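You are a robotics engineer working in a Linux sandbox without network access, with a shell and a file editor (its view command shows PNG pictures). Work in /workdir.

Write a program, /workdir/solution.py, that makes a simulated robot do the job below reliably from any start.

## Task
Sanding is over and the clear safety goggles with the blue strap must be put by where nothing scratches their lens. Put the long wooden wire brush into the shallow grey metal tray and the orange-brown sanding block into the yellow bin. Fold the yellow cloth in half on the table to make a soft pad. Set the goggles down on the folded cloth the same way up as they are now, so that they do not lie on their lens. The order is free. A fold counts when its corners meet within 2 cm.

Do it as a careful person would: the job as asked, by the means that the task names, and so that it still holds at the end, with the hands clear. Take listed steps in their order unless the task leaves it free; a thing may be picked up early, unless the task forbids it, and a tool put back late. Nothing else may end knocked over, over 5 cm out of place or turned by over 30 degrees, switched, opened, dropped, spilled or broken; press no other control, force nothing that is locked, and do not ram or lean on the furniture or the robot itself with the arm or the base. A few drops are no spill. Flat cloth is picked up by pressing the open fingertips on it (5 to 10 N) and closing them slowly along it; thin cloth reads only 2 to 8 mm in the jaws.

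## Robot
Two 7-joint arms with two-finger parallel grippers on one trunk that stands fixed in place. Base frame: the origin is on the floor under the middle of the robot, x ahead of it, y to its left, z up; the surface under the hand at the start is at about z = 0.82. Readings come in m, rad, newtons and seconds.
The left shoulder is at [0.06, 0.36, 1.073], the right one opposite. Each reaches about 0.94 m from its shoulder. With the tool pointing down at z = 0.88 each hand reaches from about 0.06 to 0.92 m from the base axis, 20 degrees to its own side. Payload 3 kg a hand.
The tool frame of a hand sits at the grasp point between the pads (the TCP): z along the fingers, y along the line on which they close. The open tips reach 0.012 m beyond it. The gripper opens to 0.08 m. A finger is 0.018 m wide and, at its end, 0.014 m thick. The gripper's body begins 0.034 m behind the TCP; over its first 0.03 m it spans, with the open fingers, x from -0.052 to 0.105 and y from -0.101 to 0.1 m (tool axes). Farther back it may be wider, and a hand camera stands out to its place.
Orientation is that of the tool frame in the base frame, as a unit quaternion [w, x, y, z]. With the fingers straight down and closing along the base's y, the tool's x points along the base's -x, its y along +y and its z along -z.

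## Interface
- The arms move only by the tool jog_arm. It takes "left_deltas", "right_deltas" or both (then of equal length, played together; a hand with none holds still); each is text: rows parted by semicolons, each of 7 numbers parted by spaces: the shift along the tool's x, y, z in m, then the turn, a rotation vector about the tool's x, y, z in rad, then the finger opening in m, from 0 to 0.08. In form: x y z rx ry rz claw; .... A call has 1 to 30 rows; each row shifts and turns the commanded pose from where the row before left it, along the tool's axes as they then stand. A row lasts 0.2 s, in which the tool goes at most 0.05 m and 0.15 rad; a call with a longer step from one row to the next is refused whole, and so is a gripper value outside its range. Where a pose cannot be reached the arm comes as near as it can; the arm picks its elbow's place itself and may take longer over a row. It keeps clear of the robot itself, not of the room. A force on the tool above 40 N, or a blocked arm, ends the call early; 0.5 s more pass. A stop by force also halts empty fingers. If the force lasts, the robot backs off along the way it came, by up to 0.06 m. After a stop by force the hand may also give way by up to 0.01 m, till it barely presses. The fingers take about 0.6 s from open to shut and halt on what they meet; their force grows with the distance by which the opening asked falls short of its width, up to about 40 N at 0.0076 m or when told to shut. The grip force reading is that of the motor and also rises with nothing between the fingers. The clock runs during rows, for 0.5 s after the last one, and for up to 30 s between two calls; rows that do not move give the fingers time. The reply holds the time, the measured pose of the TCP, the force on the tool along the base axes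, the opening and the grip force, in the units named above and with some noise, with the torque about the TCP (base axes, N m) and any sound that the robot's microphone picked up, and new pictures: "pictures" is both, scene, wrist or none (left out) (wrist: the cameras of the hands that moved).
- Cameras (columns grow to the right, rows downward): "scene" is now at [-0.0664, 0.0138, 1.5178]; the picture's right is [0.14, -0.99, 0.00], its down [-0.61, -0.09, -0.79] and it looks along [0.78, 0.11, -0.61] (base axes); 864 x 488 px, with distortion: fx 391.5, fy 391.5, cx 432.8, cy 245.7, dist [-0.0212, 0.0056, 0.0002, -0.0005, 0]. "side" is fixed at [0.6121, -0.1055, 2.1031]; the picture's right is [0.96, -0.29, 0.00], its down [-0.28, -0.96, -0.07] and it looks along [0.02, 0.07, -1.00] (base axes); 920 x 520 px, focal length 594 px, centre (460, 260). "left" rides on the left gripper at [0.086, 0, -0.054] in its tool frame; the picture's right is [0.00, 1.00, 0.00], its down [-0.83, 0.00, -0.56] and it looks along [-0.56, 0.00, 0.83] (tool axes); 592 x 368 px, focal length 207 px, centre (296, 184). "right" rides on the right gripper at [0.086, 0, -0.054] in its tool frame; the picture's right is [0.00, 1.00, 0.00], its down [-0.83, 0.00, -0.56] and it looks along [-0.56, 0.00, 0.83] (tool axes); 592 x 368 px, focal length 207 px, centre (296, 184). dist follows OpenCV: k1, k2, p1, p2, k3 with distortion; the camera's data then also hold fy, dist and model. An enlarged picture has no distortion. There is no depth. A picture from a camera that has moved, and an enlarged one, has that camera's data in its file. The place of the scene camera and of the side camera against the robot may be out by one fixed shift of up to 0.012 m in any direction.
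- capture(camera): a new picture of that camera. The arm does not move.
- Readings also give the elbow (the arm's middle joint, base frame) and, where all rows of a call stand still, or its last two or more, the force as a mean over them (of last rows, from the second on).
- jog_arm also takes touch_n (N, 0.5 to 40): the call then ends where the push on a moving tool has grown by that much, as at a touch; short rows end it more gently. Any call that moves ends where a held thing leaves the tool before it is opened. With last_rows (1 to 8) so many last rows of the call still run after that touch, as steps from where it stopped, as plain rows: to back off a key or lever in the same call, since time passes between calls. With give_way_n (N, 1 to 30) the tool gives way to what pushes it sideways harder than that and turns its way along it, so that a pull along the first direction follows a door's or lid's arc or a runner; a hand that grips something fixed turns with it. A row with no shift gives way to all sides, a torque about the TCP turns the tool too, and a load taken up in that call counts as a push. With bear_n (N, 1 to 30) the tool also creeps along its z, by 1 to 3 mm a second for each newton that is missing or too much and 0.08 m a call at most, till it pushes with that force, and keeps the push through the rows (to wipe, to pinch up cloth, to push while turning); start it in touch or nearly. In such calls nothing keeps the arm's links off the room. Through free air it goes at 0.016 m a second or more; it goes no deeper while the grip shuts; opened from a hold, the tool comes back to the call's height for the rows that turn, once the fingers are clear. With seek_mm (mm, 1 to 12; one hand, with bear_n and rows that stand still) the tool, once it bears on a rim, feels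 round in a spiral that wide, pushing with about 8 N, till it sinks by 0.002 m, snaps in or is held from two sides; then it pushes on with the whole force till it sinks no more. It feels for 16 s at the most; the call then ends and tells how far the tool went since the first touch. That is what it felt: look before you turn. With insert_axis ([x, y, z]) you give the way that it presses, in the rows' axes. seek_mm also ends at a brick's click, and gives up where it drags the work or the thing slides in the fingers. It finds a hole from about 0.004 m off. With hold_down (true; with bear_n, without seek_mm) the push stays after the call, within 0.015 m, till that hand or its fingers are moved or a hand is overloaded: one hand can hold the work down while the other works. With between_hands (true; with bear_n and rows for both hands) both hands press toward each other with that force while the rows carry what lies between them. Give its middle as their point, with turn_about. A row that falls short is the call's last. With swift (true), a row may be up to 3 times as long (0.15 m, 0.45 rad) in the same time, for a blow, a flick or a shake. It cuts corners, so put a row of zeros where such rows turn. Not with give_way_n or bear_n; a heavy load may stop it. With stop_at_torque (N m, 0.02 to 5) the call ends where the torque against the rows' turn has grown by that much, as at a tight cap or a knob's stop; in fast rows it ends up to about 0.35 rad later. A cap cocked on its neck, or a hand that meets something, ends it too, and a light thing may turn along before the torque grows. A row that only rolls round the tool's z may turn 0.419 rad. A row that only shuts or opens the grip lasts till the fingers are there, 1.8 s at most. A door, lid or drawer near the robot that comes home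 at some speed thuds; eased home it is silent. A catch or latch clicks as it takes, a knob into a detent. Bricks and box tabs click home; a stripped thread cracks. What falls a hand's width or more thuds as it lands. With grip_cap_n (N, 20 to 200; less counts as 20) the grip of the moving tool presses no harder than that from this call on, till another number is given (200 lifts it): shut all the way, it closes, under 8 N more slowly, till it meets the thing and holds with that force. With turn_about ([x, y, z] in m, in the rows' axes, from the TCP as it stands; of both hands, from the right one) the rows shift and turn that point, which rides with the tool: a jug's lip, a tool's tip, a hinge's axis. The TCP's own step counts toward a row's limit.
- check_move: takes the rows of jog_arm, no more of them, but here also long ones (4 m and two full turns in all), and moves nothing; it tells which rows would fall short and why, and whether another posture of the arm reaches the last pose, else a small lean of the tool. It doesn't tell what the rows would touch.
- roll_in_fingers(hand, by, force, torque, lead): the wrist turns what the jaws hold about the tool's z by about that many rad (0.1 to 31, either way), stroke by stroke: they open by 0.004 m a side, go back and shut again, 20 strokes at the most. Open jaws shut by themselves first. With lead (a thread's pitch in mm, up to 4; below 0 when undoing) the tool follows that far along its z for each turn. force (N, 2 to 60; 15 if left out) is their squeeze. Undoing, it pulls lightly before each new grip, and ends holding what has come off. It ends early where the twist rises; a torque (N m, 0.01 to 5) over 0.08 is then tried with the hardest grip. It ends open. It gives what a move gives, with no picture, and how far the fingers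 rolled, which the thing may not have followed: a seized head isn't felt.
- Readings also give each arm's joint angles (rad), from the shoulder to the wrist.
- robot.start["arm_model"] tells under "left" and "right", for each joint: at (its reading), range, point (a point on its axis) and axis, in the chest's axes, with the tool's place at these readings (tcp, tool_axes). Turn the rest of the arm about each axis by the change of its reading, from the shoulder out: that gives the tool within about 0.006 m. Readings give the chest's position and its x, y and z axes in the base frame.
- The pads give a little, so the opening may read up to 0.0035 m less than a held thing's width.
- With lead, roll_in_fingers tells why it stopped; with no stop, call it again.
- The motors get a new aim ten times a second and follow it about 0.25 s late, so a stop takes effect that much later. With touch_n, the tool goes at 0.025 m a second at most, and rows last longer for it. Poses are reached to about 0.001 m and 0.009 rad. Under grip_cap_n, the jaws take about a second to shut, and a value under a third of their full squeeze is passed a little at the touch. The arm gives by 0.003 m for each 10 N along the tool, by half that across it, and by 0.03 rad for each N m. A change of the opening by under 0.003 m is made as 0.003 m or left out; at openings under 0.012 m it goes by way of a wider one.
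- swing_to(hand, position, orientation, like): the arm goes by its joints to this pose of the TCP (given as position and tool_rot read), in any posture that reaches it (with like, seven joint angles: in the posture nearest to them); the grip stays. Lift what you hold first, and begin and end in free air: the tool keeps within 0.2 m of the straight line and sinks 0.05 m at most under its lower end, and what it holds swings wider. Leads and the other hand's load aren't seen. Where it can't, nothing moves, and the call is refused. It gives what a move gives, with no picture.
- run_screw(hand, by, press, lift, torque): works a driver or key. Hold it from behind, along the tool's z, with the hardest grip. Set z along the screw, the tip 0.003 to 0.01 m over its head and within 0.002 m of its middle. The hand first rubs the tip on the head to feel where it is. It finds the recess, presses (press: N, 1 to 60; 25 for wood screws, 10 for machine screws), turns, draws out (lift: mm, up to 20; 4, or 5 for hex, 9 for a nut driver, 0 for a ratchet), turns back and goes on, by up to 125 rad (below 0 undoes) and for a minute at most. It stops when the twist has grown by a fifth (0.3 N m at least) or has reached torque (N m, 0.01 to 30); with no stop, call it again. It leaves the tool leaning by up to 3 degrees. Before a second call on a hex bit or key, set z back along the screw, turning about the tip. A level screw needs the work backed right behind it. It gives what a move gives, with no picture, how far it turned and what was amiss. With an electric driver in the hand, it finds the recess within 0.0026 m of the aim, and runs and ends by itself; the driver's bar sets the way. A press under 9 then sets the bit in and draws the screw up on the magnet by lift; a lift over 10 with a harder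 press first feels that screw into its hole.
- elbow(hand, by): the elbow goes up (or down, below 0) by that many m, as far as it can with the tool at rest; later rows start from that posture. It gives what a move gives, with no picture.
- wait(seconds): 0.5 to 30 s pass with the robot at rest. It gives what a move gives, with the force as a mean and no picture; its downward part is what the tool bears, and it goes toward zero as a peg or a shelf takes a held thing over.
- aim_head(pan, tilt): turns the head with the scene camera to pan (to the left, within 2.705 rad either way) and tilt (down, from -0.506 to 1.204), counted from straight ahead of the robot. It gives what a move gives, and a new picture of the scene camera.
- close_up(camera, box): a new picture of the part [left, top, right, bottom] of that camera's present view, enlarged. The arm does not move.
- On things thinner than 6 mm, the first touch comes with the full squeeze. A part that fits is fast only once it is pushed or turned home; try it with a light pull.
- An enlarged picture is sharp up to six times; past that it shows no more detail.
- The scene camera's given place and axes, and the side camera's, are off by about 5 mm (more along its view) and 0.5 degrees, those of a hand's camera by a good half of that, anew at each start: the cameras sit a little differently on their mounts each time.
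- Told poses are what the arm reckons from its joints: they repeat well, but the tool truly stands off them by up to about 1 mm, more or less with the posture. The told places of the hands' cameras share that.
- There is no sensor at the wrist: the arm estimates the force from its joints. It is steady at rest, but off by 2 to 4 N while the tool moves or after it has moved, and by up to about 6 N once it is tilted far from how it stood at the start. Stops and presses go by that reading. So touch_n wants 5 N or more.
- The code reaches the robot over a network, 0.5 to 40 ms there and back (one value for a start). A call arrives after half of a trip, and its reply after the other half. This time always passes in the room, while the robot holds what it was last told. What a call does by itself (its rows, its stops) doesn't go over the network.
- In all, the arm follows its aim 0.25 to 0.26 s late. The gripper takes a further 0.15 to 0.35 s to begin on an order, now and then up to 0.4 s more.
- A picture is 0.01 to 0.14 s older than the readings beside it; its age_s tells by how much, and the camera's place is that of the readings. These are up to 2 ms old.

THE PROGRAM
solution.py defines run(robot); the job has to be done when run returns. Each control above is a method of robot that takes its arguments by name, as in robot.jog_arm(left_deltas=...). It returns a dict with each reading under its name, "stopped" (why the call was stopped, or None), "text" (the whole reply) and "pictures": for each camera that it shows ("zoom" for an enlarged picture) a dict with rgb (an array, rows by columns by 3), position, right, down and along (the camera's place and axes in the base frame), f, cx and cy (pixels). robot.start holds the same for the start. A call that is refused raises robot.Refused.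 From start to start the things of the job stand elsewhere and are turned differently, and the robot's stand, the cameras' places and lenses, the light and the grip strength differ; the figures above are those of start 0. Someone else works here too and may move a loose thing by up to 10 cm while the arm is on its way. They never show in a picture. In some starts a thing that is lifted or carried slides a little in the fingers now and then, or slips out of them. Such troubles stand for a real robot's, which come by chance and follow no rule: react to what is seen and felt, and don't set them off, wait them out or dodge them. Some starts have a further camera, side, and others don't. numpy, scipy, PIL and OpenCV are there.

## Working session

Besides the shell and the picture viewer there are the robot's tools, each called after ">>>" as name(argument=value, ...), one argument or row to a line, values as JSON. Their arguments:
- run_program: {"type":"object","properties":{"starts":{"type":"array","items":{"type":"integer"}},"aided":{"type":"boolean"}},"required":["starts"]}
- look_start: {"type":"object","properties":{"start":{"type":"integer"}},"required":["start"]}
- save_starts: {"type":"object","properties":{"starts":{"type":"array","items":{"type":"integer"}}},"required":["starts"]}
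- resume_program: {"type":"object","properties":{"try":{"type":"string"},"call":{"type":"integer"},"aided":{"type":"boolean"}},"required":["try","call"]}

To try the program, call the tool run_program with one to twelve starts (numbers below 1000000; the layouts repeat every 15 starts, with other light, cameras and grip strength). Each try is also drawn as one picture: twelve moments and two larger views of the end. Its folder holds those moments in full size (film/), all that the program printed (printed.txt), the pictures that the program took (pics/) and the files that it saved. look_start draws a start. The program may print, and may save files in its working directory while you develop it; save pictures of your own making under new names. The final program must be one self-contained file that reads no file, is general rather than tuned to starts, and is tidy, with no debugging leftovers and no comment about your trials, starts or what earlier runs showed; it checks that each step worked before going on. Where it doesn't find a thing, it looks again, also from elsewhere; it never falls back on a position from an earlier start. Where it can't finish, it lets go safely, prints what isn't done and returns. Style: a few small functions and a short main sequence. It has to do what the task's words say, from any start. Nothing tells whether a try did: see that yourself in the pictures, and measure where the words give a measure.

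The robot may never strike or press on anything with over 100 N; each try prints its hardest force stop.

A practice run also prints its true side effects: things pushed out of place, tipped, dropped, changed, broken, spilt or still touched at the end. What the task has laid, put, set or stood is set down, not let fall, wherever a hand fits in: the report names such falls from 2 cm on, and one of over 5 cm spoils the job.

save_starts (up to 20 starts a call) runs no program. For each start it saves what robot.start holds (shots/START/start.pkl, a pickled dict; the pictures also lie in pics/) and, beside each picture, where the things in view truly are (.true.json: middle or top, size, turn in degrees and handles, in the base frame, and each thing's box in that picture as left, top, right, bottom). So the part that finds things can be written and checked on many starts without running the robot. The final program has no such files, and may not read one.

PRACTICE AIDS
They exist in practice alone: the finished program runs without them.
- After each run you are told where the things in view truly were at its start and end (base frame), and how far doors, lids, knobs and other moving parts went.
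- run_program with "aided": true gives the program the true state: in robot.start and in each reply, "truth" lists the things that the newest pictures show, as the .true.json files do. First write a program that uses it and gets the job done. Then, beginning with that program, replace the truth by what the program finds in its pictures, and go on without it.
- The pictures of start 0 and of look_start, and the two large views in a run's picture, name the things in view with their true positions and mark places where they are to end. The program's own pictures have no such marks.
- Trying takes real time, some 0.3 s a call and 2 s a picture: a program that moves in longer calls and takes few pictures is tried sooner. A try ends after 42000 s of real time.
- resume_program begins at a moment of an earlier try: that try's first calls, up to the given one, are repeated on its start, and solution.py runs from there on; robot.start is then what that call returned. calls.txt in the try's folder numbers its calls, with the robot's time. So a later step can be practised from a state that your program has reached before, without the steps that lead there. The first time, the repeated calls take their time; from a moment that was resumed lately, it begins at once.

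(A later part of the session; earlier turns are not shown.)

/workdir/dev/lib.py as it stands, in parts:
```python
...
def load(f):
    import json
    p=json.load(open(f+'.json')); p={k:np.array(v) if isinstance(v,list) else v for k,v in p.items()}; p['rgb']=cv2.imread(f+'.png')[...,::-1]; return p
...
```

View /workdir/start0/pics/000_scene.png

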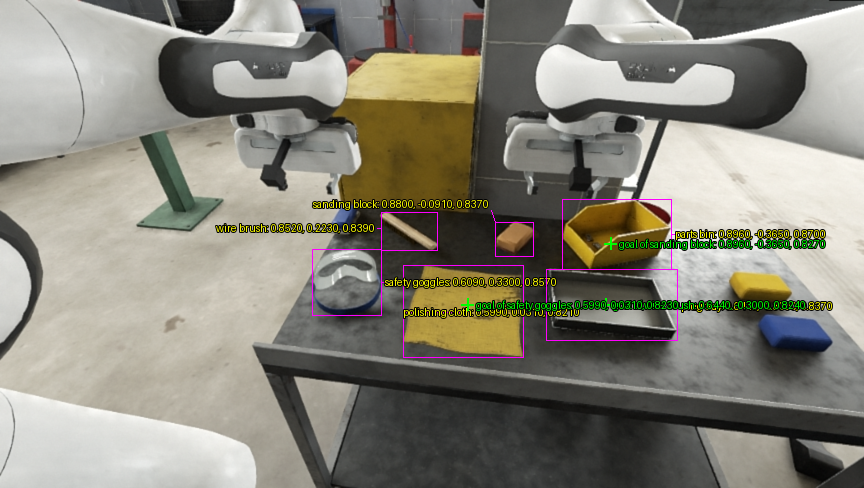

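```bash
cd /workdir && cat dev/summ.py; python3 dev/summ.py; cat shots/0/pics/000_scene.true.json | head -c 3500; ls shots/0/pics runs
```

```text
import json,pickle,glob,sys
import numpy as np, cv2
ss=[int(a) for a in sys.argv[1:]] or range(15)
for s in ss:
    d=pickle.load(open(f'shots/{s}/start.pkl','rb'))
    things={}
    for f in glob.glob(f'shots/{s}/pics/*.true.json'):
        for t in json.load(open(f))['things']: things[t['name']]=t
    print('==',s,d['left_position'],d['right_position'],d['head pan, tilt'],d['chest position'],list(d['pictures']), d['pictures']['scene']['position'],d['pictures']['scene']['f'],d['pictures']['left']['f'],d['pictures']['left']['rgb'].shape,d['pictures']['scene']['rgb'].shape)
    for n in sorted(things):
        t=things[n]; print('   ',n,{k:v for k,v in t.items() if k not in('name','box','own_corners','lies_open','tilt')})
== 0 [0.5073, 0.3271, 1.1793] [0.5289, -0.1109, 1.1962] [0.141, 0.661] [-0.0, -0.0001, 1.0729] ['scene', 'right', 'left', 'side'] [-0.0664  0.0138  1.5178] 391.5 206.9 (368, 592, 3) (488, 864, 3)
    body repair table top {'top': [0.71, -0.2, 0.82], 'size': [1.26, 0.59], 'yaw': 90.0}
    parts bin {'centre': [0.896, -0.365, 0.87], 'size': [0.15, 0.22, 0.1], 'yaw': -157.0, 'foot_top_z': [0.82, 0.92]}
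    plug tray {'centre': [0.644, -0.3, 0.837], 'size': [0.26, 0.17, 0.035], 'yaw': 90.0, 'foot_top_z': [0.82, 0.855]}
    polishing cloth {'centre': [0.599, 0.031, 0.821], 'corners': [[0.473, 0.162, 0.821], [0.469, -0.098, 0.821], [0.732, -0.105, 0.821], [0.736, 0.155, 0.821]], 'top_z': 0.821}
    safety goggles {'centre': [0.609, 0.33, 0.857], 'size': [0.164, 0.159, 0.076], 'yaw': 111.0, 'foot_top_z': [0.819, 0.896]}
    sanding block {'centre': [0.88, -0.091, 0.837], 'size': [0.112, 0.068, 0.035], 'yaw': -30.0, 'foot_top_z': [0.82, 0.855]}
    silver plug tray {'top': [0.644, -0.3, 0.824], 'size': [0.238, 0.148], 'yaw': 90.0}
    wire brush {'centre': [0.852, 0.223, 0.839], 'size': [0.23, 0.028, 0.038], 'yaw': 51.0, 'foot_top_z': [0.82, 0.858]}
== 1 [0.4446, 0.3196, 1.151] [0.643, -0.1293, 1.1374] [0.241, 0.588] [0.0, -0.0001, 1.0731] ['scene', 'right', 'left', 'side'] [-0.0653  0.0242  1.5252] 328.3 206.9 (368, 592, 3) (488, 864, 3)
    body repair table top {'top': [0.71, -0.2, 0.82], 'size': [1.26, 0.59], 'yaw': 90.0}
    parts bin {'centre': [0.888, -0.324, 0.87], 'size': [0.15, 0.22, 0.1], 'yaw': 28.0, 'foot_top_z': [0.82, 0.92]}
    plug tray {'centre': [0.665, -0.3, 0.837], 'size': [0.26, 0.17, 0.035], 'yaw': 90.0, 'foot_top_z': [0.82, 0.855]}
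    polishing cloth {'centre': [0.599, 0.032, 0.821], 'corners': [[0.473, 0.163, 0.821], [0.469, -0.098, 0.821], [0.732, -0.105, 0.821], [0.736, 0.156, 0.821]], 'top_z': 0.821}
    safety goggles {'centre': [0.661, 0.373, 0.857], 'size': [0.164, 0.159, 0.076], 'yaw': -26.0, 'foot_top_z': [0.819, 0.896]}
    sanding block {'centre': [0.83, 0.042, 0.837], 'size': [0.112, 0.068, 0.035], 'yaw': 47.0, 'foot_top_z': [0.82, 0.855]}
    silver plug tray {'top': [0.665, -0.3, 0.824], 'size': [0.238, 0.148], 'yaw': 90.0}
    wire brush {'centre': [0.892, 0.23, 0.839], 'size': [0.23, 0.028, 0.038], 'yaw': -37.0, 'foot_top_z': [0.82, 0.858]}
== 2 [0.5906, 0.1776, 1.1424] [0.5836, -0.3152, 1.1685] [-0.066, 0.866] [0.0, -0.0, 1.0729] ['scene', 'right', 'left', 'side'] [-0.0768 -0.0058  1.4988] 391.8 206.9 (368, 592, 3) (488, 864, 3)
    body repair table top {'top': [0.61, -0.3, 0.82], 'size': [1.26, 0.59], 'yaw': 90.0}
    felt pad {'centre': [0.8, 0.33, 0.84], 'size': [0.12, 0.06, 0.04], 'yaw': -180.0, 'foot_top_z': [0.82, 0.86]}
    parts bin {'centre': [0.756, -0.341, 0.87], 'size': [0.15, 0.22, 0.1], 'yaw': -137.0, 'foot_top_z': [0.82, 0.92]}
    plug tray {'centre': [0.527, -0.4, 0.837], 'size': [0.26, 0.17, 0.035], 'yaw': 90.0, 'foot_top_z': [0.82, 0.855]}
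    polishing cloth {'centre': [0.499, -0.069, 0.821], 'corners': [[0.373, 0.062, 0.821], [0.369, -0.198, 0.821], [0.632, -0.205, 0.821], [0.636, 0.055, 0.821]], 'top_z': 0.821}
    safety goggles {'centre': [0.538, 0.246, 0.857], 'size': [0.164, 0.159, 0.076], 'yaw': -113.0, 'foot_top_z': [0.819, 0.896]}
    sanding block {'centre': [0.744, -0.091, 0.837], 'size': [0.112, 0.068, 0.035], 'yaw': 70.0, 'foot_top_z': [0.82, 0.855]}
    silver plug tray {'top': [0.527, -0.4, 0.824], 'size': [0.238, 0.148], 'yaw': 90.0}
    wheel weight {'centre': [0.762, -0.28, 0.827], 'size': [0.033, 0.019, 0.006], 'yaw': -148.0, 'foot_top_z': [0.824, 0.83]}
    wire brush {'centre': [0.834, 0.076, 0.839], 'size': [0.23, 0.028, 0.038], 'yaw': -35.0, 'foot_top_z': [0.82, 0.858]}
== 3 [0.5587, 0.3136, 1.2349] [0.6142, -0.1611, 1.1579] [0.293, 0.822] [0.0001, -0.0, 1.0729] ['scene', 'right', 'left', 'side'] [-0.0777  0.0261  1.5027] 351.6 206.9 (368, 592, 3) (488, 864, 3)
    body repair table top {'top': [0.66, -0.15, 0.82], 'size': [1.26, 0.59], 'yaw': 90.0}
    parts bin {'centre': [0.784, -0.283, 0.87], 'size': [0.15, 0.22, 0.1], 'yaw': -79.0, 'foot_top_z': [0.82, 0.92]}
    plug tray {'centre': [0.5, -0.275, 0.837], 'size': [0.26, 0.17, 0.035], 'yaw': 90.0, 'foot_top_z': [0.82, 0.855]}
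    polishing cloth {'centre': [0.549, 0.082, 0.821], 'corners': [[0.423, 0.213, 0.821], [0.419, -0.048, 0.821], [0.682, -0.055, 0.821], [0.686, 0.206, 0.821]], 'top_z': 0.821}
    safety goggles {'centre': [0.533, 0.397, 0.857], 'size': [0.164, 0.159, 0.076], 'yaw': 134.0, 'foot_top_z': [0.819, 0.896]}
    sanding block {'centre': [0.871, -0.073, 0.837], 'size': [0.112, 0.068, 0.035], 'yaw': 163.0, 'foot_top_z': [0.82, 0.855]}
    silver plug tray {'top': [0.5, -0.275, 0.824], 'size': [0.238, 0.148], 'yaw': 90.0}
    wheel weight {'centre': [0.747, -0.29, 0.827], 'size': [0.033, 0.019, 0.006], 'yaw': -78.0, 'foot_top_z': [0.824, 0.83]}
    wire brush {'centre': [0.829, 0.208, 0.839], 'size': [0.23, 0.028, 0.038], 'yaw': 75.0, 'foot_top_z': [0.82, 0.858]}
== 4 [0.5227, 0.3925, 1.1955] [0.564, -0.1482, 1.1813] [-0.03, 0.831] [0.0002, 0.0001, 1.0728] ['scene', 'right', 'left', 'side'] [-0.0744 -0.0027  1.5019] 330.4 206.9 (368, 592, 3) (488, 864, 3)
    body repair table top {'top': [0.66, -0.15, 0.82], 'size': [1.26, 0.59], 'yaw': 90.0}
    parts bin {'centre': [0.828, -0.401, 0.87], 'size': [0.15, 0.22, 0.1], 'yaw': -20.0, 'foot_top_z': [0.82, 0.92]}
    plug tray {'centre': [0.617, -0.25, 0.837], 'size': [0.26, 0.17, 0.035], 'yaw': 90.0, 'foot_top_z': [0.82, 0.855]}
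    polishing cloth {'centre': [0.549, 0.082, 0.821], 'corners': [[0.423, 0.213, 0.821], [0.419, -0.048, 0.821], [0.682, -0.055, 0.821], [0.686, 0.206, 0.821]], 'top_z': 0.821}
    safety goggles {'centre': [0.459, 0.414, 0.857], 'size': [0.164, 0.159, 0.076], 'yaw': -143.0, 'foot_top_z': [0.819, 0.896]}
    sanding block {'centre': [0.762, 0.037, 0.837], 'size': [0.112, 0.068, 0.035], 'yaw': 141.0, 'foot_top_z': [0.82, 0.855]}
    silver plug tray {'top': [0.617, -0.25, 0.824], 'size': [0.238, 0.148], 'yaw': 90.0}
    wire brush {'centre': [0.853, 0.219, 0.839], 'size': [0.23, 0.028, 0.038], 'yaw': 27.0, 'foot_top_z': [0.82, 0.858]}
== 5 [0.5414, 0.2979, 1.1387] [0.5207, -0.1632, 1.1394] [0.068, 0.829] [0.0, 0.0001, 1.0729] ['scene', 'right', 'left', 'side'] [-0.0745  0.0061  1.5021] 394.8 206.9 (368, 592, 3) (488, 864, 3)
    body repair table top {'top': [0.66, -0.15, 0.82], 'size': [1.26, 0.59], 'yaw': 90.0}
    parts bin {'centre': [0.766, -0.483, 0.87], 'size': [0.15, 0.22, 0.1], 'yaw': -84.0, 'foot_top_z': [0.82, 0.92]}
    plug tray {'centre': [0.57, -0.25, 0.837], 'size': [0.26, 0.17, 0.035], 'yaw': 90.0, 'foot_top_z': [0.82, 0.855]}
    polishing cloth {'centre': [0.549, 0.081, 0.821], 'corners': [[0.423, 0.212, 0.821], [0.419, -0.048, 0.821], [0.682, -0.055, 0.821], [0.686, 0.205, 0.821]], 'top_z': 0.821}
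    safety goggles {'centre': [0.455, 0.379, 0.857], 'size': [0.164, 0.159, 0.076], 'yaw': 147.0, 'foot_top_z': [0.819, 0.896]}
    sanding block {'centre': [0.775, 0.046, 0.837], 'size': [0.112, 0.068, 0.035], 'yaw': -51.0, 'foot_top_z': [0.82, 0.855]}
    silver plug tray {'top': [0.57, -0.25, 0.824], 'size': [0.238, 0.148], 'yaw': 90.0}
    wheel weight {'centre': [0.675, -0.446, 0.827], 'size': [0.033, 0.019, 0.006], 'yaw': -73.0, 'foot_top_z': [0.824, 0.83]}
    wire brush {'centre': [0.815, 0.205, 0.839], 'size': [0.23, 0.028, 0.038], 'yaw': 26.0, 'foot_top_z': [0.82, 0.858]}
== 6 [0.5342, 0.2387, 1.217] [0.5288, -0.1266, 1.2048] [0.244, 0.628] [0.0, 0.0001, 1.073] ['scene', 'right', 'left', 'side'] [-0.0669  0.0242  1.5211] 336.4 206.9 (368, 592, 3) (488, 864, 3)
    body repair table top {'top': [0.71, -0.2, 0.82], 'size': [1.26, 0.59], 'yaw': 90.0}
    parts bin {'centre': [0.827, -0.309, 0.87], 'size': [0.15, 0.22, 0.1], 'yaw': 41.0, 'foot_top_z': [0.82, 0.92]}
    plug tray {'centre': [0.596, -0.3, 0.837], 'size': [0.26, 0.17, 0.035], 'yaw': 90.0, 'foot_top_z': [0.82, 0.855]}
    polishing cloth {'centre': [0.599, 0.031, 0.821], 'corners': [[0.473, 0.162, 0.821], [0.469, -0.098, 0.821], [0.732, -0.105, 0.821], [0.736, 0.155, 0.821]], 'top_z': 0.821}
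    safety goggles {'centre': [0.51, 0.365, 0.857], 'size': [0.164, 0.159, 0.076], 'yaw': 17.0, 'foot_top_z': [0.819, 0.896]}
    sanding block {'centre': [0.813, 0.016, 0.837], 'size': [0.112, 0.068, 0.035], 'yaw': -146.0, 'foot_top_z': [0.82, 0.855]}
    silver plug tray {'top': [0.596, -0.3, 0.824], 'size': [0.238, 0.148], 'yaw': 90.0}
    wire brush {'centre': [0.933, 0.143, 0.839], 'size': [0.23, 0.028, 0.038], 'yaw': -175.0, 'foot_top_z': [0.82, 0.858]}
== 7 [0.5124, 0.2948, 1.1669] [0.5852, -0.1215, 1.2218] [-0.063, 0.757] [0.0, 0.0, 1.073] ['scene', 'right', 'left', 'side'] [-0.0703 -0.0059  1.5087] 346.1 206.9 (368, 592, 3) (488, 864, 3)
    body repair table top {'top': [0.61, -0.1, 0.82], 'size': [1.26, 0.59], 'yaw': 90.0}
    parts bin {'centre': [0.829, -0.351, 0.87], 'size': [0.15, 0.22, 0.1], 'yaw': 69.0, 'foot_top_z': [0.82, 0.92]}
    plug tray {'centre': [0.45, -0.246, 0.837], 'size': [0.26, 0.17, 0.035], 'yaw': 90.0, 'foot_top_z': [0.82, 0.855]}
    polishing cloth {'centre': [0.499, 0.132, 0.821], 'corners': [[0.373, 0.263, 0.821], [0.369, 0.002, 0.821], [0.632, -0.005, 0.821], [0.636, 0.256, 0.821]], 'top_z': 0.821}
    safety goggles {'centre': [0.503, 0.469, 0.857], 'size': [0.164, 0.159, 0.076], 'yaw': -156.0, 'foot_top_z': [0.819, 0.896]}
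    sanding block {'centre': [0.618, -0.112, 0.837], 'size': [0.112, 0.068, 0.035], 'yaw': 77.0, 'foot_top_z': [0.82, 0.855]}
    silver plug tray {'top': [0.45, -0.246, 0.824], 'size': [0.238, 0.148], 'yaw': 90.0}
    wire brush {'centre': [0.741, 0.141, 0.839], 'size': [0.23, 0.028, 0.038], 'yaw': -73.0, 'foot_top_z': [0.82, 0.858]}
== 8 [0.4215, 0.3393, 1.2355] [0.5326, -0.1208, 1.1685] [-0.093, 0.771] [-0.0, -0.0001, 1.0731] ['scene', 'right', 'left', 'side'] [-0.0713 -0.0085  1.5073] 414.4 206.9 (368, 592, 3) (488, 864, 3)
    body repair table top {'top': [0.61, -0.1, 0.82], 'size': [1.26, 0.59], 'yaw': 90.0}
    parts bin {'centre': [0.784, -0.284, 0.87], 'size': [0.15, 0.22, 0.1], 'yaw': -177.0, 'foot_top_z': [0.82, 0.92]}
    plug tray {'centre': [0.581, -0.2, 0.837], 'size': [0.26, 0.17, 0.035], 'yaw': 90.0, 'foot_top_z': [0.82, 0.855]}
    polishing cloth {'centre': [0.499, 0.131, 0.821], 'corners': [[0.373, 0.262, 0.821], [0.369, 0.002, 0.821], [0.632, -0.005, 0.821], [0.636, 0.255, 0.821]], 'top_z': 0.821}
    safety goggles {'centre': [0.595, 0.431, 0.857], 'size': [0.164, 0.159, 0.076], 'yaw': -178.0, 'foot_top_z': [0.819, 0.896]}
    sanding block {'centre': [0.743, -0.036, 0.837], 'size': [0.112, 0.068, 0.035], 'yaw': -134.0, 'foot_top_z': [0.82, 0.855]}
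    silver plug tray {'top': [0.581, -0.2, 0.824], 'size': [0.238, 0.148], 'yaw': 90.0}
    wheel weight {'centre': [0.781, -0.246, 0.827], 'size': [0.033, 0.019, 0.006], 'yaw': -176.0, 'foot_top_z': [0.824, 0.83]}
    wire brush {'centre': [0.737, 0.155, 0.839], 'size': [0.23, 0.028, 0.038], 'yaw': -39.0, 'foot_top_z': [0.82, 0.858]}
== 9 [0.459, 0.3088, 1.1514] [0.6649, -0.1021, 1.1796] [0.183, 0.927] [-0.0002, -0.0002, 1.0732] ['scene', 'right', 'left', 'side'] [-0.082   0.0153  1.4936] 312.5 206.9 (368, 592, 3) (488, 864, 3)
    body repair table top {'top': [0.61, -0.15, 0.82], 'size': [1.26, 0.59], 'yaw': 90.0}
    parts bin {'centre': [0.796, -0.286, 0.87], 'size': [0.15, 0.22, 0.1], 'yaw': -7.0, 'foot_top_z': [0.82, 0.92]}
    plug tray {'centre': [0.571, -0.25, 0.837], 'size': [0.26, 0.17, 0.035], 'yaw': 90.0, 'foot_top_z': [0.82, 0.855]}
    polishing cloth {'centre': [0.499, 0.081, 0.821], 'corners': [[0.373, 0.212, 0.821], [0.369, -0.048, 0.821], [0.632, -0.055, 0.821], [0.636, 0.205, 0.821]], 'top_z': 0.821}
    safety goggles {'centre': [0.582, 0.337, 0.857], 'size': [0.164, 0.159, 0.076], 'yaw': 168.0, 'foot_top_z': [0.819, 0.896]}
    sanding block {'centre': [0.789, 0.005, 0.837], 'size': [0.112, 0.068, 0.035], 'yaw': 106.0, 'foot_top_z': [0.82, 0.855]}
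    silver plug tray {'top': [0.571, -0.25, 0.824], 'size': [0.238, 0.148], 'yaw': 90.0}
    wheel weight {'centre': [0.739, -0.366, 0.827], 'size': [0.033, 0.019, 0.006], 'yaw': 4.0, 'foot_top_z': [0.824, 0.83]}
    wire brush {'centre': [0.825, 0.185, 0.839], 'size': [0.23, 0.028, 0.038], 'yaw': -8.0, 'foot_top_z': [0.82, 0.858]}
== 10 [0.5858, 0.3644, 1.1876] [0.592, -0.1016, 1.1539] [-0.112, 0.768] [-0.0001, -0.0001, 1.0731] ['scene', 'right', 'left', 'side'] [-0.0714 -0.0105  1.5076] 389.8 206.9 (368, 592, 3) (488, 864, 3)
    body repair table top {'top': [0.61, -0.1, 0.82], 'size': [1.26, 0.59], 'yaw': 90.0}
    felt pad {'centre': [0.8, 0.53, 0.84], 'size': [0.12, 0.06, 0.04], 'yaw': -180.0, 'foot_top_z': [0.82, 0.86]}
    parts bin {'centre': [0.826, -0.421, 0.87], 'size': [0.15, 0.22, 0.1], 'yaw': -3.0, 'foot_top_z': [0.82, 0.92]}
    plug tray {'centre': [0.45, -0.234, 0.837], 'size': [0.26, 0.17, 0.035], 'yaw': 90.0, 'foot_top_z': [0.82, 0.855]}
    polishing cloth {'centre': [0.499, 0.132, 0.821], 'corners': [[0.373, 0.263, 0.821], [0.369, 0.002, 0.821], [0.632, -0.005, 0.821], [0.636, 0.256, 0.821]], 'top_z': 0.821}
    safety goggles {'centre': [0.52, 0.484, 0.857], 'size': [0.164, 0.159, 0.076], 'yaw': -177.0, 'foot_top_z': [0.819, 0.896]}
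    sanding block {'centre': [0.656, -0.23, 0.837], 'size': [0.112, 0.068, 0.035], 'yaw': 134.0, 'foot_top_z': [0.82, 0.855]}
    silver plug tray {'top': [0.45, -0.234, 0.824], 'size': [0.238, 0.148], 'yaw': 90.0}
    wire brush {'centre': [0.708, 0.034, 0.839], 'size': [0.23, 0.028, 0.038], 'yaw': 92.0, 'foot_top_z': [0.82, 0.858]}
== 11 [0.5022, 0.1901, 1.2192] [0.4824, -0.1988, 1.1527] [0.101, 0.752] [-0.0001, -0.0002, 1.073] ['scene', 'right', 'left', 'side'] [-0.0703  0.0095  1.5092] 373.4 206.9 (368, 592, 3) (488, 864, 3)
    body repair table top {'top': [0.71, -0.3, 0.82], 'size': [1.26, 0.59], 'yaw': 90.0}
    parts bin {'centre': [0.898, -0.417, 0.87], 'size': [0.15, 0.22, 0.1], 'yaw': 92.0, 'foot_top_z': [0.82, 0.92]}
    plug tray {'centre': [0.686, -0.4, 0.837], 'size': [0.26, 0.17, 0.035], 'yaw': 90.0, 'foot_top_z': [0.82, 0.855]}
    polishing cloth {'centre': [0.599, -0.068, 0.821], 'corners': [[0.473, 0.063, 0.821], [0.469, -0.198, 0.821], [0.732, -0.205, 0.821], [0.736, 0.056, 0.821]], 'top_z': 0.821}
    safety goggles {'centre': [0.64, 0.264, 0.857], 'size': [0.164, 0.159, 0.076], 'yaw': -12.0, 'foot_top_z': [0.819, 0.896]}
    sanding block {'centre': [0.926, -0.196, 0.837], 'size': [0.112, 0.068, 0.035], 'yaw': -177.0, 'foot_top_z': [0.82, 0.855]}
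    silver plug tray {'top': [0.686, -0.4, 0.824], 'size': [0.238, 0.148], 'yaw': 90.0}
    wire brush {'centre': [0.891, 0.02, 0.839], 'size': [0.23, 0.028, 0.038], 'yaw': -163.0, 'foot_top_z': [0.82, 0.858]}
== 12 [0.5233, 0.3825, 1.1942] [0.5845, -0.1239, 1.2411] [-0.162, 0.696] [0.0001, -0.0001, 1.0731] ['scene', 'right', 'left', 'side'] [-0.0682 -0.0158  1.5145] 299.8 206.9 (368, 592, 3) (488, 864, 3)
    body repair table top {'top': [0.61, -0.1, 0.82], 'size': [1.26, 0.59], 'yaw': 90.0}
    parts bin {'centre': [0.731, -0.334, 0.87], 'size': [0.15, 0.22, 0.1], 'yaw': -113.0, 'foot_top_z': [0.82, 0.92]}
    plug tray {'centre': [0.5, -0.2, 0.837], 'size': [0.26, 0.17, 0.035], 'yaw': 90.0, 'foot_top_z': [0.82, 0.855]}
    polishing cloth {'centre': [0.499, 0.132, 0.821], 'corners': [[0.373, 0.263, 0.821], [0.369, 0.002, 0.821], [0.632, -0.005, 0.821], [0.636, 0.256, 0.821]], 'top_z': 0.821}
    safety goggles {'centre': [0.518, 0.402, 0.857], 'size': [0.164, 0.159, 0.076], 'yaw': 141.0, 'foot_top_z': [0.819, 0.896]}
    sanding block {'centre': [0.774, 0.001, 0.837], 'size': [0.112, 0.068, 0.035], 'yaw': -120.0, 'foot_top_z': [0.82, 0.855]}
    silver plug tray {'top': [0.5, -0.2, 0.824], 'size': [0.238, 0.148], 'yaw': 90.0}
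    wheel weight {'centre': [0.67, -0.257, 0.827], 'size': [0.033, 0.019, 0.006], 'yaw': -103.0, 'foot_top_z': [0.824, 0.83]}
    wire brush {'centre': [0.869, 0.199, 0.839], 'size': [0.23, 0.028, 0.038], 'yaw': 98.0, 'foot_top_z': [0.82, 0.858]}
== 13 [0.5308, 0.251, 1.2038] [0.6081, -0.2968, 1.1464] [-0.058, 0.782] [-0.0003, 0.0, 1.0729] ['scene', 'right', 'left', 'side'] [-0.0717 -0.0054  1.5064] 365.9 206.9 (368, 592, 3) (488, 864, 3)
    body repair table top {'top': [0.66, -0.25, 0.82], 'size': [1.26, 0.59], 'yaw': 90.0}
    parts bin {'centre': [0.88, -0.427, 0.87], 'size': [0.15, 0.22, 0.1], 'yaw': 75.0, 'foot_top_z': [0.82, 0.92]}
    plug tray {'centre': [0.5, -0.394, 0.837], 'size': [0.26, 0.17, 0.035], 'yaw': 90.0, 'foot_top_z': [0.82, 0.855]}
    polishing cloth {'centre': [0.549, -0.018, 0.821], 'corners': [[0.423, 0.113, 0.821], [0.419, -0.148, 0.821], [0.682, -0.155, 0.821], [0.686, 0.106, 0.821]], 'top_z': 0.821}
    safety goggles {'centre': [0.556, 0.281, 0.857], 'size': [0.164, 0.159, 0.076], 'yaw': 139.0, 'foot_top_z': [0.819, 0.896]}
    sanding block {'centre': [0.908, -0.081, 0.837], 'size': [0.112, 0.068, 0.035], 'yaw': -57.0, 'foot_top_z': [0.82, 0.855]}
    silver plug tray {'top': [0.5, -0.394, 0.824], 'size': [0.238, 0.148], 'yaw': 90.0}
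    wire brush {'centre': [0.868, 0.239, 0.839], 'size': [0.23, 0.028, 0.038], 'yaw': -14.0, 'foot_top_z': [0.82, 0.858]}
== 14 [0.6107, 0.3142, 1.1999] [0.6042, -0.1815, 1.1835] [-0.208, 0.77] [0.0002, 0.0001, 1.0729] ['scene', 'right', 'left', 'side'] [-0.0729 -0.0192  1.5074] 338.3 206.9 (368, 592, 3) (488, 864, 3)
    body repair table top {'top': [0.66, -0.25, 0.82], 'size': [1.26, 0.59], 'yaw': 90.0}
    felt pad {'centre': [0.85, 0.38, 0.84], 'size': [0.12, 0.06, 0.04], 'yaw': -180.0, 'foot_top_z': [0.82, 0.86]}
    parts bin {'centre': [0.829, -0.418, 0.87], 'size': [0.15, 0.22, 0.1], 'yaw': 156.0, 'foot_top_z': [0.82, 0.92]}
    plug tray {'centre': [0.559, -0.35, 0.837], 'size': [0.26, 0.17, 0.035], 'yaw': 90.0, 'foot_top_z': [0.82, 0.855]}
    polishing cloth {'centre': [0.549, -0.018, 0.821], 'corners': [[0.423, 0.113, 0.821], [0.419, -0.148, 0.821], [0.682, -0.155, 0.821], [0.686, 0.106, 0.821]], 'top_z': 0.821}
    safety goggles {'centre': [0.521, 0.272, 0.857], 'size': [0.164, 0.159, 0.076], 'yaw': -148.0, 'foot_top_z': [0.819, 0.896]}
    sanding block {'centre': [0.741, -0.166, 0.837], 'size': [0.112, 0.068, 0.035], 'yaw': -83.0, 'foot_top_z': [0.82, 0.855]}
    silver plug tray {'top': [0.559, -0.35, 0.824], 'size': [0.238, 0.148], 'yaw': 90.0}
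    wire brush {'centre': [0.892, 0.08, 0.839], 'size': [0.23, 0.028, 0.038], 'yaw': -159.0, 'foot_top_z': [0.82, 0.858]}
{"time_s": 0.0, "things": [{"name": "wire brush", "centre": [0.852, 0.223, 0.839], "size": [0.23, 0.028, 0.038], "yaw": 51.0, "tilt": 0, "foot_top_z": [0.82, 0.858], "box": [381, 212, 437, 250]}, {"name": "silver plug tray", "top": [0.644, -0.3, 0.824], "size": [0.238, 0.148], "yaw": 90.0}, {"name": "sanding block", "centre": [0.88, -0.091, 0.837], "size": [0.112, 0.068, 0.035], "yaw": -30.0, "tilt": 0, "foot_top_z": [0.82, 0.855], "box": [495, 222, 533, 256]}, {"name": "parts bin", "centre": [0.896, -0.365, 0.87], "size": [0.15, 0.22, 0.1], "yaw": -157.0, "tilt": 0, "foot_top_z": [0.82, 0.92], "box": [562, 199, 671, 269]}, {"name": "polishing cloth", "centre": [0.599, 0.031, 0.821], "corners": [[0.473, 0.162, 0.821], [0.469, -0.098, 0.821], [0.732, -0.105, 0.821], [0.736, 0.155, 0.821]], "top_z": 0.821, "own_corners": [[0.732, -0.105, 0.821], [0.736, 0.155, 0.821], [0.473, 0.162, 0.821], [0.469, -0.098, 0.821]], "lies_open": 1.0, "box": [403, 265, 523, 357]}, {"name": "body repair table top", "top": [0.71, -0.2, 0.82], "size": [1.26, 0.59], "yaw": 90.0}, {"name": "safety goggles", "centre": [0.609, 0.33, 0.857], "size": [0.164, 0.159, 0.076], "yaw": 111.0, "tilt": 1, "foot_top_z": [0.819, 0.896], "box": [312, 249, 381, 315]}, {"name": "plug tray", "centre": [0.644, -0.3, 0.837], "size": [0.26, 0.17, 0.035], "yaw": 90.0, "tilt": 0, "foot_top_z": [0.82, 0.855], "box": [546, 269, 677, 340]}]}runs:
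002_start0
003_start0
004_start0
005_start0
005_start1
006_start0
006_start1
006_start9
007_start0
007_start1
007_start10
007_start11
007_start2
007_start3
007_start4
007_start5
007_start6
007_start7
007_start8
007_start9
008_start15
008_start16
008_start17
008_start18
008_start19
008_start20
008_start22
008_start23
008_start25
008_start26
009_start15
009_start16
009_start17
009_start18
009_start19
009_start20
009_start22
009_start23

shots/0/pics:
000_left.json
000_left.png
000_left.true.json
000_right.json
000_right.png
000_right.true.json
000_scene.json
000_scene.png
000_scene.true.json
000_side.json
000_side.png
000_side.true.json
```

```bash
cd /workdir && cat dev/mont.py; python3 dev/mont.py /tmp/m.jpg 3 640 $(for i in $(seq 0 14); do ls shots/$i/pics/*scene.png; done)
```

```text
import sys,cv2,numpy as np,os
out=sys.argv[1]; cols=int(sys.argv[2]); w=int(sys.argv[3]); fs=sys.argv[4:]
ims=[]
for f in fs:
    im=cv2.imread(f); h=int(w*0.6)
    s=min(w/im.shape[1],h/im.shape[0]); im=cv2.resize(im,None,fx=s,fy=s,interpolation=cv2.INTER_AREA if s<1 else cv2.INTER_CUBIC)
    c=np.zeros((h,w,3),np.uint8); c[:im.shape[0],:im.shape[1]]=im[:h,:w]
    cv2.putText(c,os.path.basename(f)[:-4],(5,18),0,0.55,(0,0,255),2); ims.append(c)
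while len(ims)%cols: ims.append(np.zeros_like(ims[0]))
cv2.imwrite(out,np.vstack([np.hstack(ims[i:i+cols]) for i in range(0,len(ims),cols)]))
```

View /tmp/m.jpg

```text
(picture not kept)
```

```bash
cd /workdir && ls shots/*/pics/000_side.png | wc -l; cat > /tmp/a.py <<'E'
import sys; sys.path.insert(0,'/workdir/dev')
from lib import *
import json
ims=[]
for s,cam in ((12,'side'),(12,'left'),(12,'right'),(2,'left'),(2,'right'),(14,'left')):
    p=load(f'shots/{s}/pics/000_{cam}')
    im=cv2.resize(p['rgb'][...,::-1],(920,540)); ims.append(im)
    print(s,cam,p['position'])
cv2.imwrite('/tmp/m.jpg',np.vstack([np.hstack(ims[i:i+2]) for i in (0,2,4)]))
E
python3 /tmp/a.py
```

```text
15
12 side [ 0.3393 -0.0768  2.0748]
12 left [0.4369 0.3833 1.2479]
12 right [ 0.4987 -0.1239  1.2955]
2 left [0.5051 0.1772 1.1959]
2 right [ 0.4969 -0.3154  1.2228]
14 left [0.5245 0.3148 1.2537]
```

View /tmp/m.jpg

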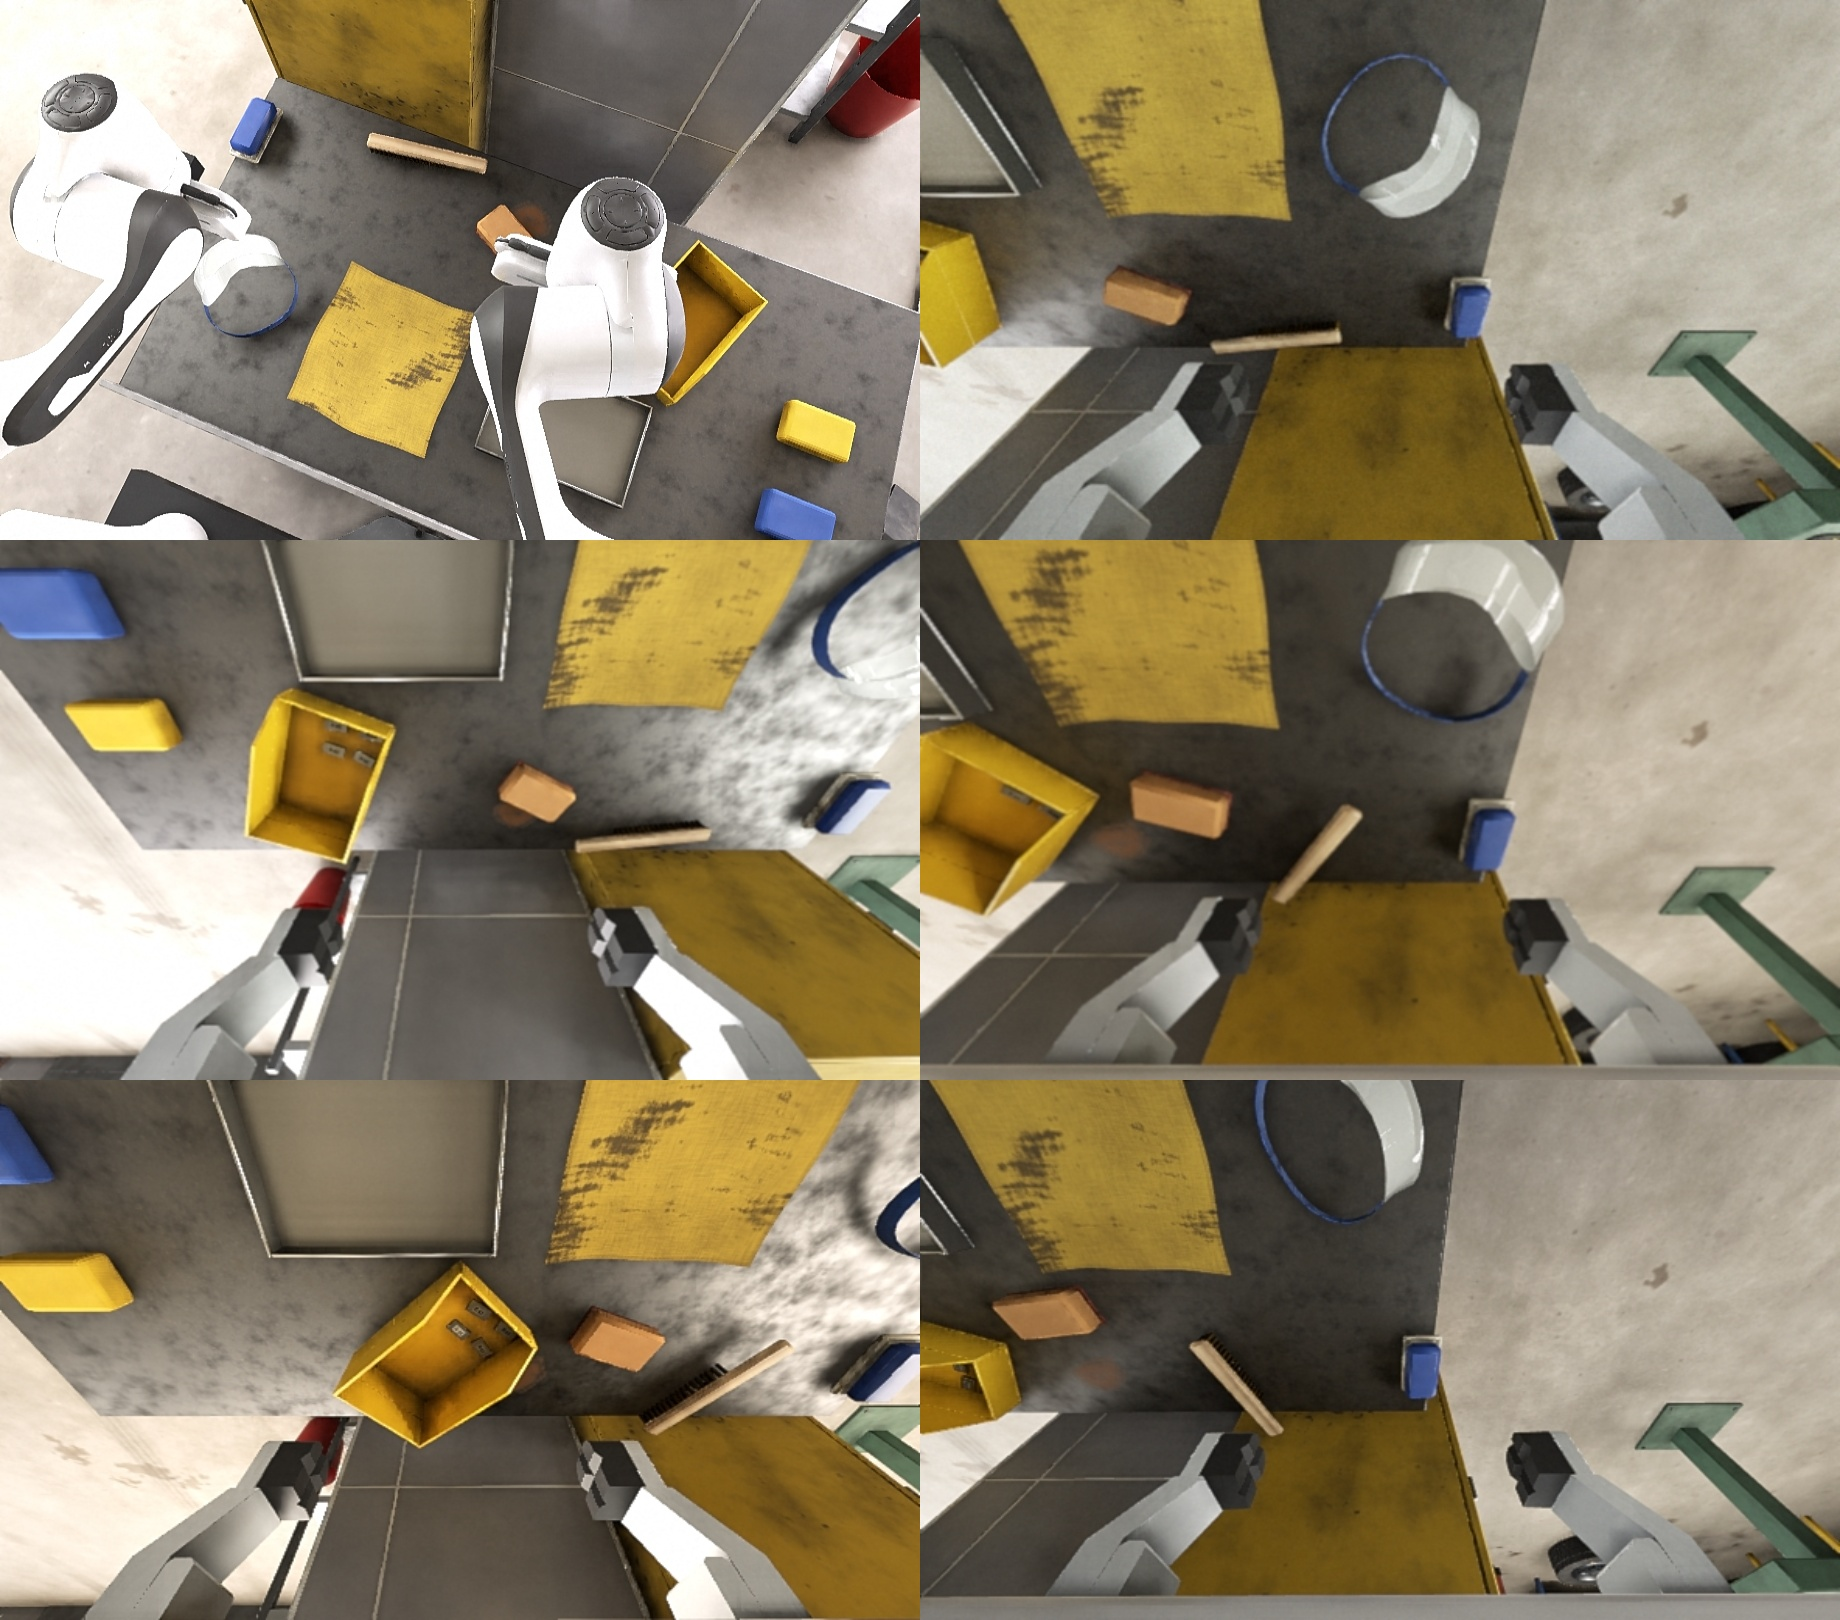

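```bash
cd /workdir && cat > /tmp/a.py <<'E'
import sys; sys.path.insert(0,'/workdir/dev')
from lib import *
import json
def projd(p,X):
    d=X-p['position']; x=d@p['right']/(d@p['along']); y=d@p['down']/(d@p['along'])
    if 'dist' in p:
        k1,k2,p1,p2,k3=p['dist']; r=x*x+y*y; g=1+k1*r+k2*r*r+k3*r**3
        x,y=x*g+2*p1*x*y+p2*(r+2*x*x),y*g+p1*(r+2*y*y)+2*p2*x*y
    return x*p['f']+p['cx'],y*p.get('fy',p['f'])+p['cy']
rows=[]
for s,xc,yc in ((12,0.61,-0.1),):
  for gap in (0.0,0.04,0.08):
    ims=[]
    for cam in ('scene','right','side'):
        p=load(f'shots/{s}/pics/000_{cam}')
        Y,Z=np.meshgrid(np.arange(yc+0.7,yc-0.3,-0.002),np.arange(1.45,0.75,-0.002))
        u,v=projd(p,np.stack([Y*0+xc+0.295+gap,Y,Z],-1))
        im=cv2.remap(p['rgb'][...,::-1].copy(),u.astype('f4'),v.astype('f4'),1)
        for z in np.arange(0.8,1.45,0.1): cv2.line(im,(0,int((1.45-z)/0.002)),(500,int((1.45-z)/0.002)),(0,0,255),1)
        ims.append(im)
    rows.append(np.hstack(ims))
cv2.imwrite('/tmp/m.jpg',np.vstack(rows))
E
python3 /tmp/a.py
```

```text
(no output)
```

View /tmp/m.jpg

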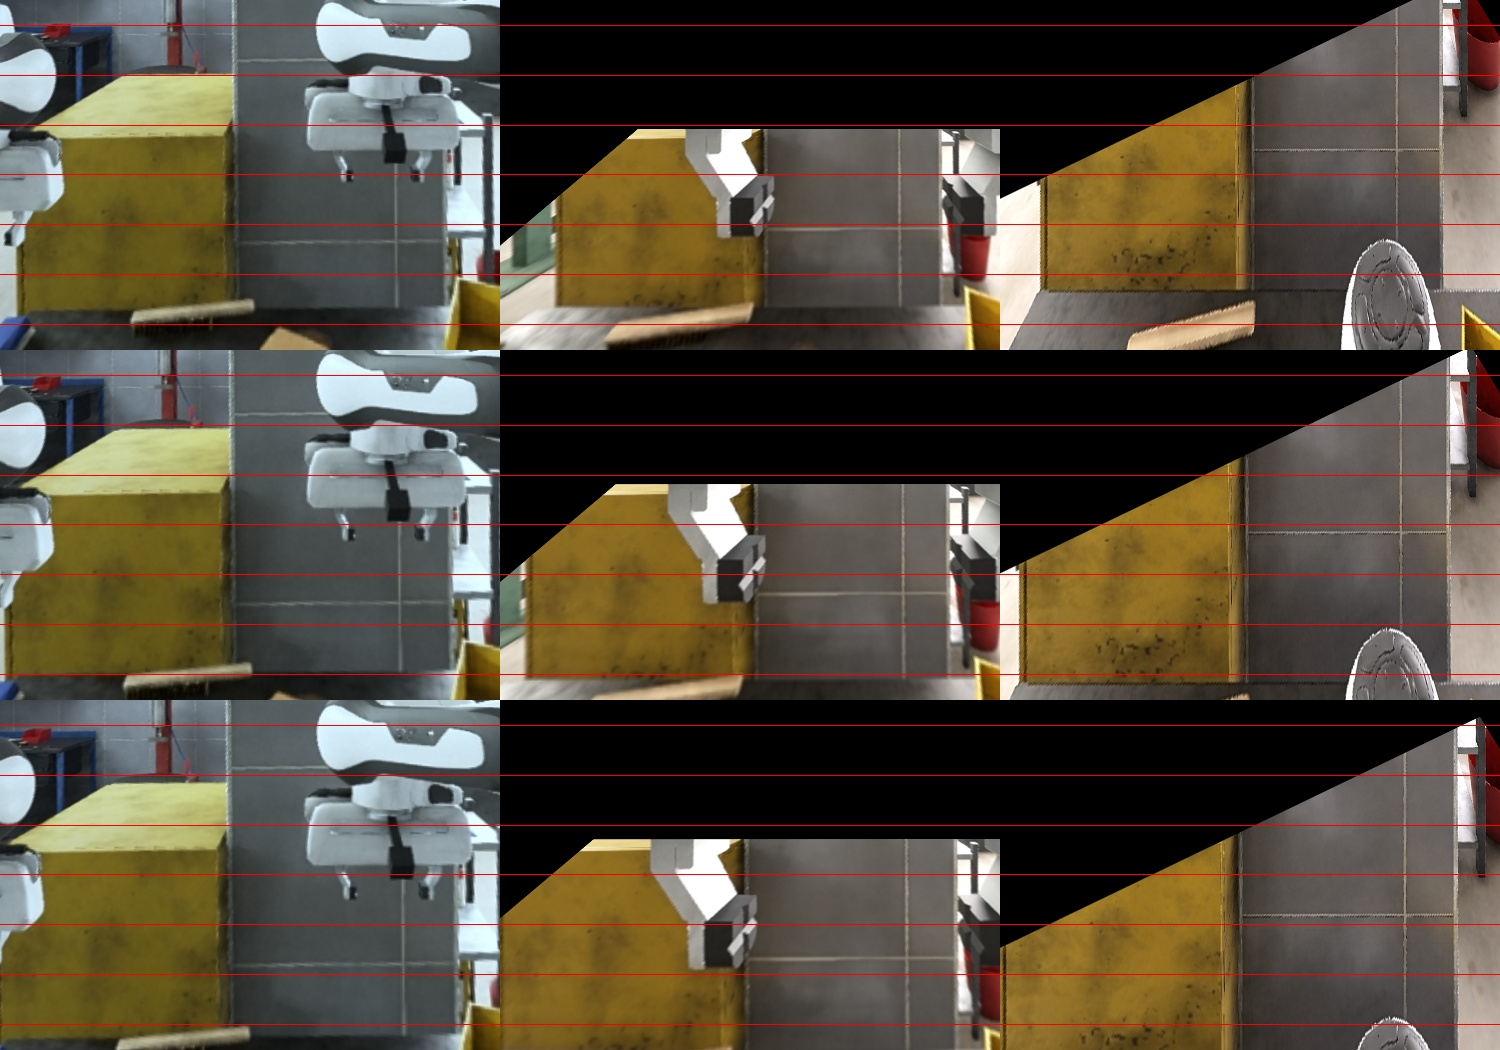

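```bash
cd /workdir && cat >> dev/lib.py <<'E'
def projd(p,X):
    d=X-p['position']; x=d@p['right']/(d@p['along']); y=d@p['down']/(d@p['along'])
    if 'dist' in p:
        k1,k2,p1,p2,k3=p['dist']; r=x*x+y*y; g=1+k1*r+k2*r*r+k3*r**3
        x,y=x*g+2*p1*x*y+p2*(r+2*x*x),y*g+p1*(r+2*y*y)+2*p2*x*y
    return x*p['f']+p['cx'],y*p.get('fy',p['f'])+p['cy']
E
cat > /tmp/a.py <<'E'
import sys; sys.path.insert(0,'/workdir/dev')
from lib import *
import json
for s in range(15):
    T=[t for t in json.load(open(f'shots/{s}/pics/000_scene.true.json'))['things'] if 'table' in t['name']][0]['top']
    ps=[load(f'shots/{s}/pics/000_{c}') for c in ('scene','left','right','side')]
    out=[]
    # table far edge from wrist cams
    for p in ps:
        X,Y=np.meshgrid(np.arange(0.2,0.4,0.001),np.arange(0.35,0.55,0.004))
        u,v=projd(p,np.stack([X+T[0],Y+T[1],X*0+0.82],-1))
        im=cv2.remap(p['rgb'].astype('f4'),u.astype('f4'),v.astype('f4'),1)
        y=np.median(im[...,0]-im[...,2],0); out.append(round(0.2+0.001*np.argmax(np.gradient(cv2.GaussianBlur(y[None],(0,0),2)[0])),3))
    # cabinet left edge y for gaps
    E=[]
    for p in ps:
        e=[]
        for gap in (0.04,0.12):
            Y,Z=np.meshgrid(np.arange(0.5,0.9,0.001),np.arange(0.9,0.95,0.004))
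            u,v=projd(p,np.stack([Y*0+T[0]+0.295+gap,Y+T[1],Z],-1))
            im=cv2.remap(p['rgb'].astype('f4'),u.astype('f4'),v.astype('f4'),1)
            y=np.median((im[...,0]-im[...,2])/(im.sum(-1)+10),0)>0.15
            e.append(round(0.5+0.001*np.nonzero(y)[0].max(),3) if y.any() else None)
        E.append(e)
    print(s,out,E)
E
python3 /tmp/a.py | sed 's/np.float64//g'
```

```text
0 [(0.305), (0.307), (0.396), (0.312)] [[(0.625), (0.631)], [(0.711), (0.739)], [(0.671), (0.756)], [(0.618), (0.594)]]
1 [(0.328), (0.302), (0.316), (0.317)] [[(0.644), (0.676)], [(0.702), (0.726)], [(0.651), (0.753)], [(0.545), (0.826)]]
2 [(0.312), (0.305), (0.307), (0.308)] [[(0.679), (0.712)], [(0.669), (0.703)], [(0.646), (0.763)], [(0.521), None]]
3 [(0.291), (0.307), (0.314), (0.295)] [[(0.715), (0.758)], [(0.698), (0.739)], [(0.645), (0.763)], [(0.573), (0.541)]]
4 [(0.311), (0.298), (0.308), (0.309)] [[(0.686), (0.731)], [(0.697), (0.724)], [(0.657), (0.766)], [(0.647), (0.763)]]
5 [(0.31), (0.312), (0.308), (0.309)] [[(0.512), (0.521)], [(0.671), (0.73)], [(0.657), (0.757)], [(0.657), (0.78)]]
6 [(0.297), (0.301), (0.299), (0.344)] [[(0.686), (0.69)], [(0.68), (0.73)], [(0.66), (0.744)], [None, None]]
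7 [(0.329), (0.302), (0.311), (0.316)] [[(0.656), (0.693)], [(0.595), (0.686)], [(0.659), (0.787)], [(0.614), (0.591)]]
8 [(0.32), (0.31), (0.316), (0.217)] [[(0.7), (0.745)], [(0.693), (0.73)], [(0.648), (0.762)], [None, None]]
9 [(0.327), (0.302), (0.309), (0.322)] [[(0.519), (0.533)], [(0.695), (0.732)], [(0.644), (0.773)], [(0.601), (0.77)]]
10 [(0.313), (0.309), (0.32), (0.328)] [[(0.682), (0.732)], [(0.654), (0.676)], [(0.632), (0.748)], [(0.575), (0.755)]]
11 [(0.322), (0.302), (0.236), (0.313)] [[(0.714), (0.746)], [(0.696), (0.728)], [None, (0.526)], [None, None]]
12 [(0.309), (0.31), (0.31), (0.318)] [[(0.689), (0.717)], [(0.697), (0.732)], [(0.649), (0.775)], [(0.662), (0.666)]]
13 [(0.328), (0.297), (0.304), (0.315)] [[(0.692), (0.73)], [(0.698), (0.731)], [(0.647), (0.723)], [(0.612), (0.786)]]
14 [(0.325), (0.307), (0.312), (0.314)] [[(0.7), (0.74)], [(0.705), (0.734)], [(0.65), (0.755)], [(0.654), (0.777)]]
```

```bash
cd /workdir; ls runs/002_start0/pics runs/003_start0/pics | grep png | tr '\n' ' '; python3 dev/mont.py /tmp/m.jpg 4 480 runs/002_start0/pics/*.png
```

```text
000_left.png 000_right.png 000_scene.png 000_side.png 001_zoom.png 002_zoom.png 003_zoom.png 004_zoom.png 005_zoom.png 006_zoom.png 007_left.png 009_zoom.png 010_left.png 000_left.png 000_right.png 000_scene.png 000_side.png 002_left.png 003_zoom.png 004_right.png 006_zoom.png 007_zoom.png 008_right.png 010_zoom.png 011_zoom.png 012_right.png 013_zoom.png 
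```

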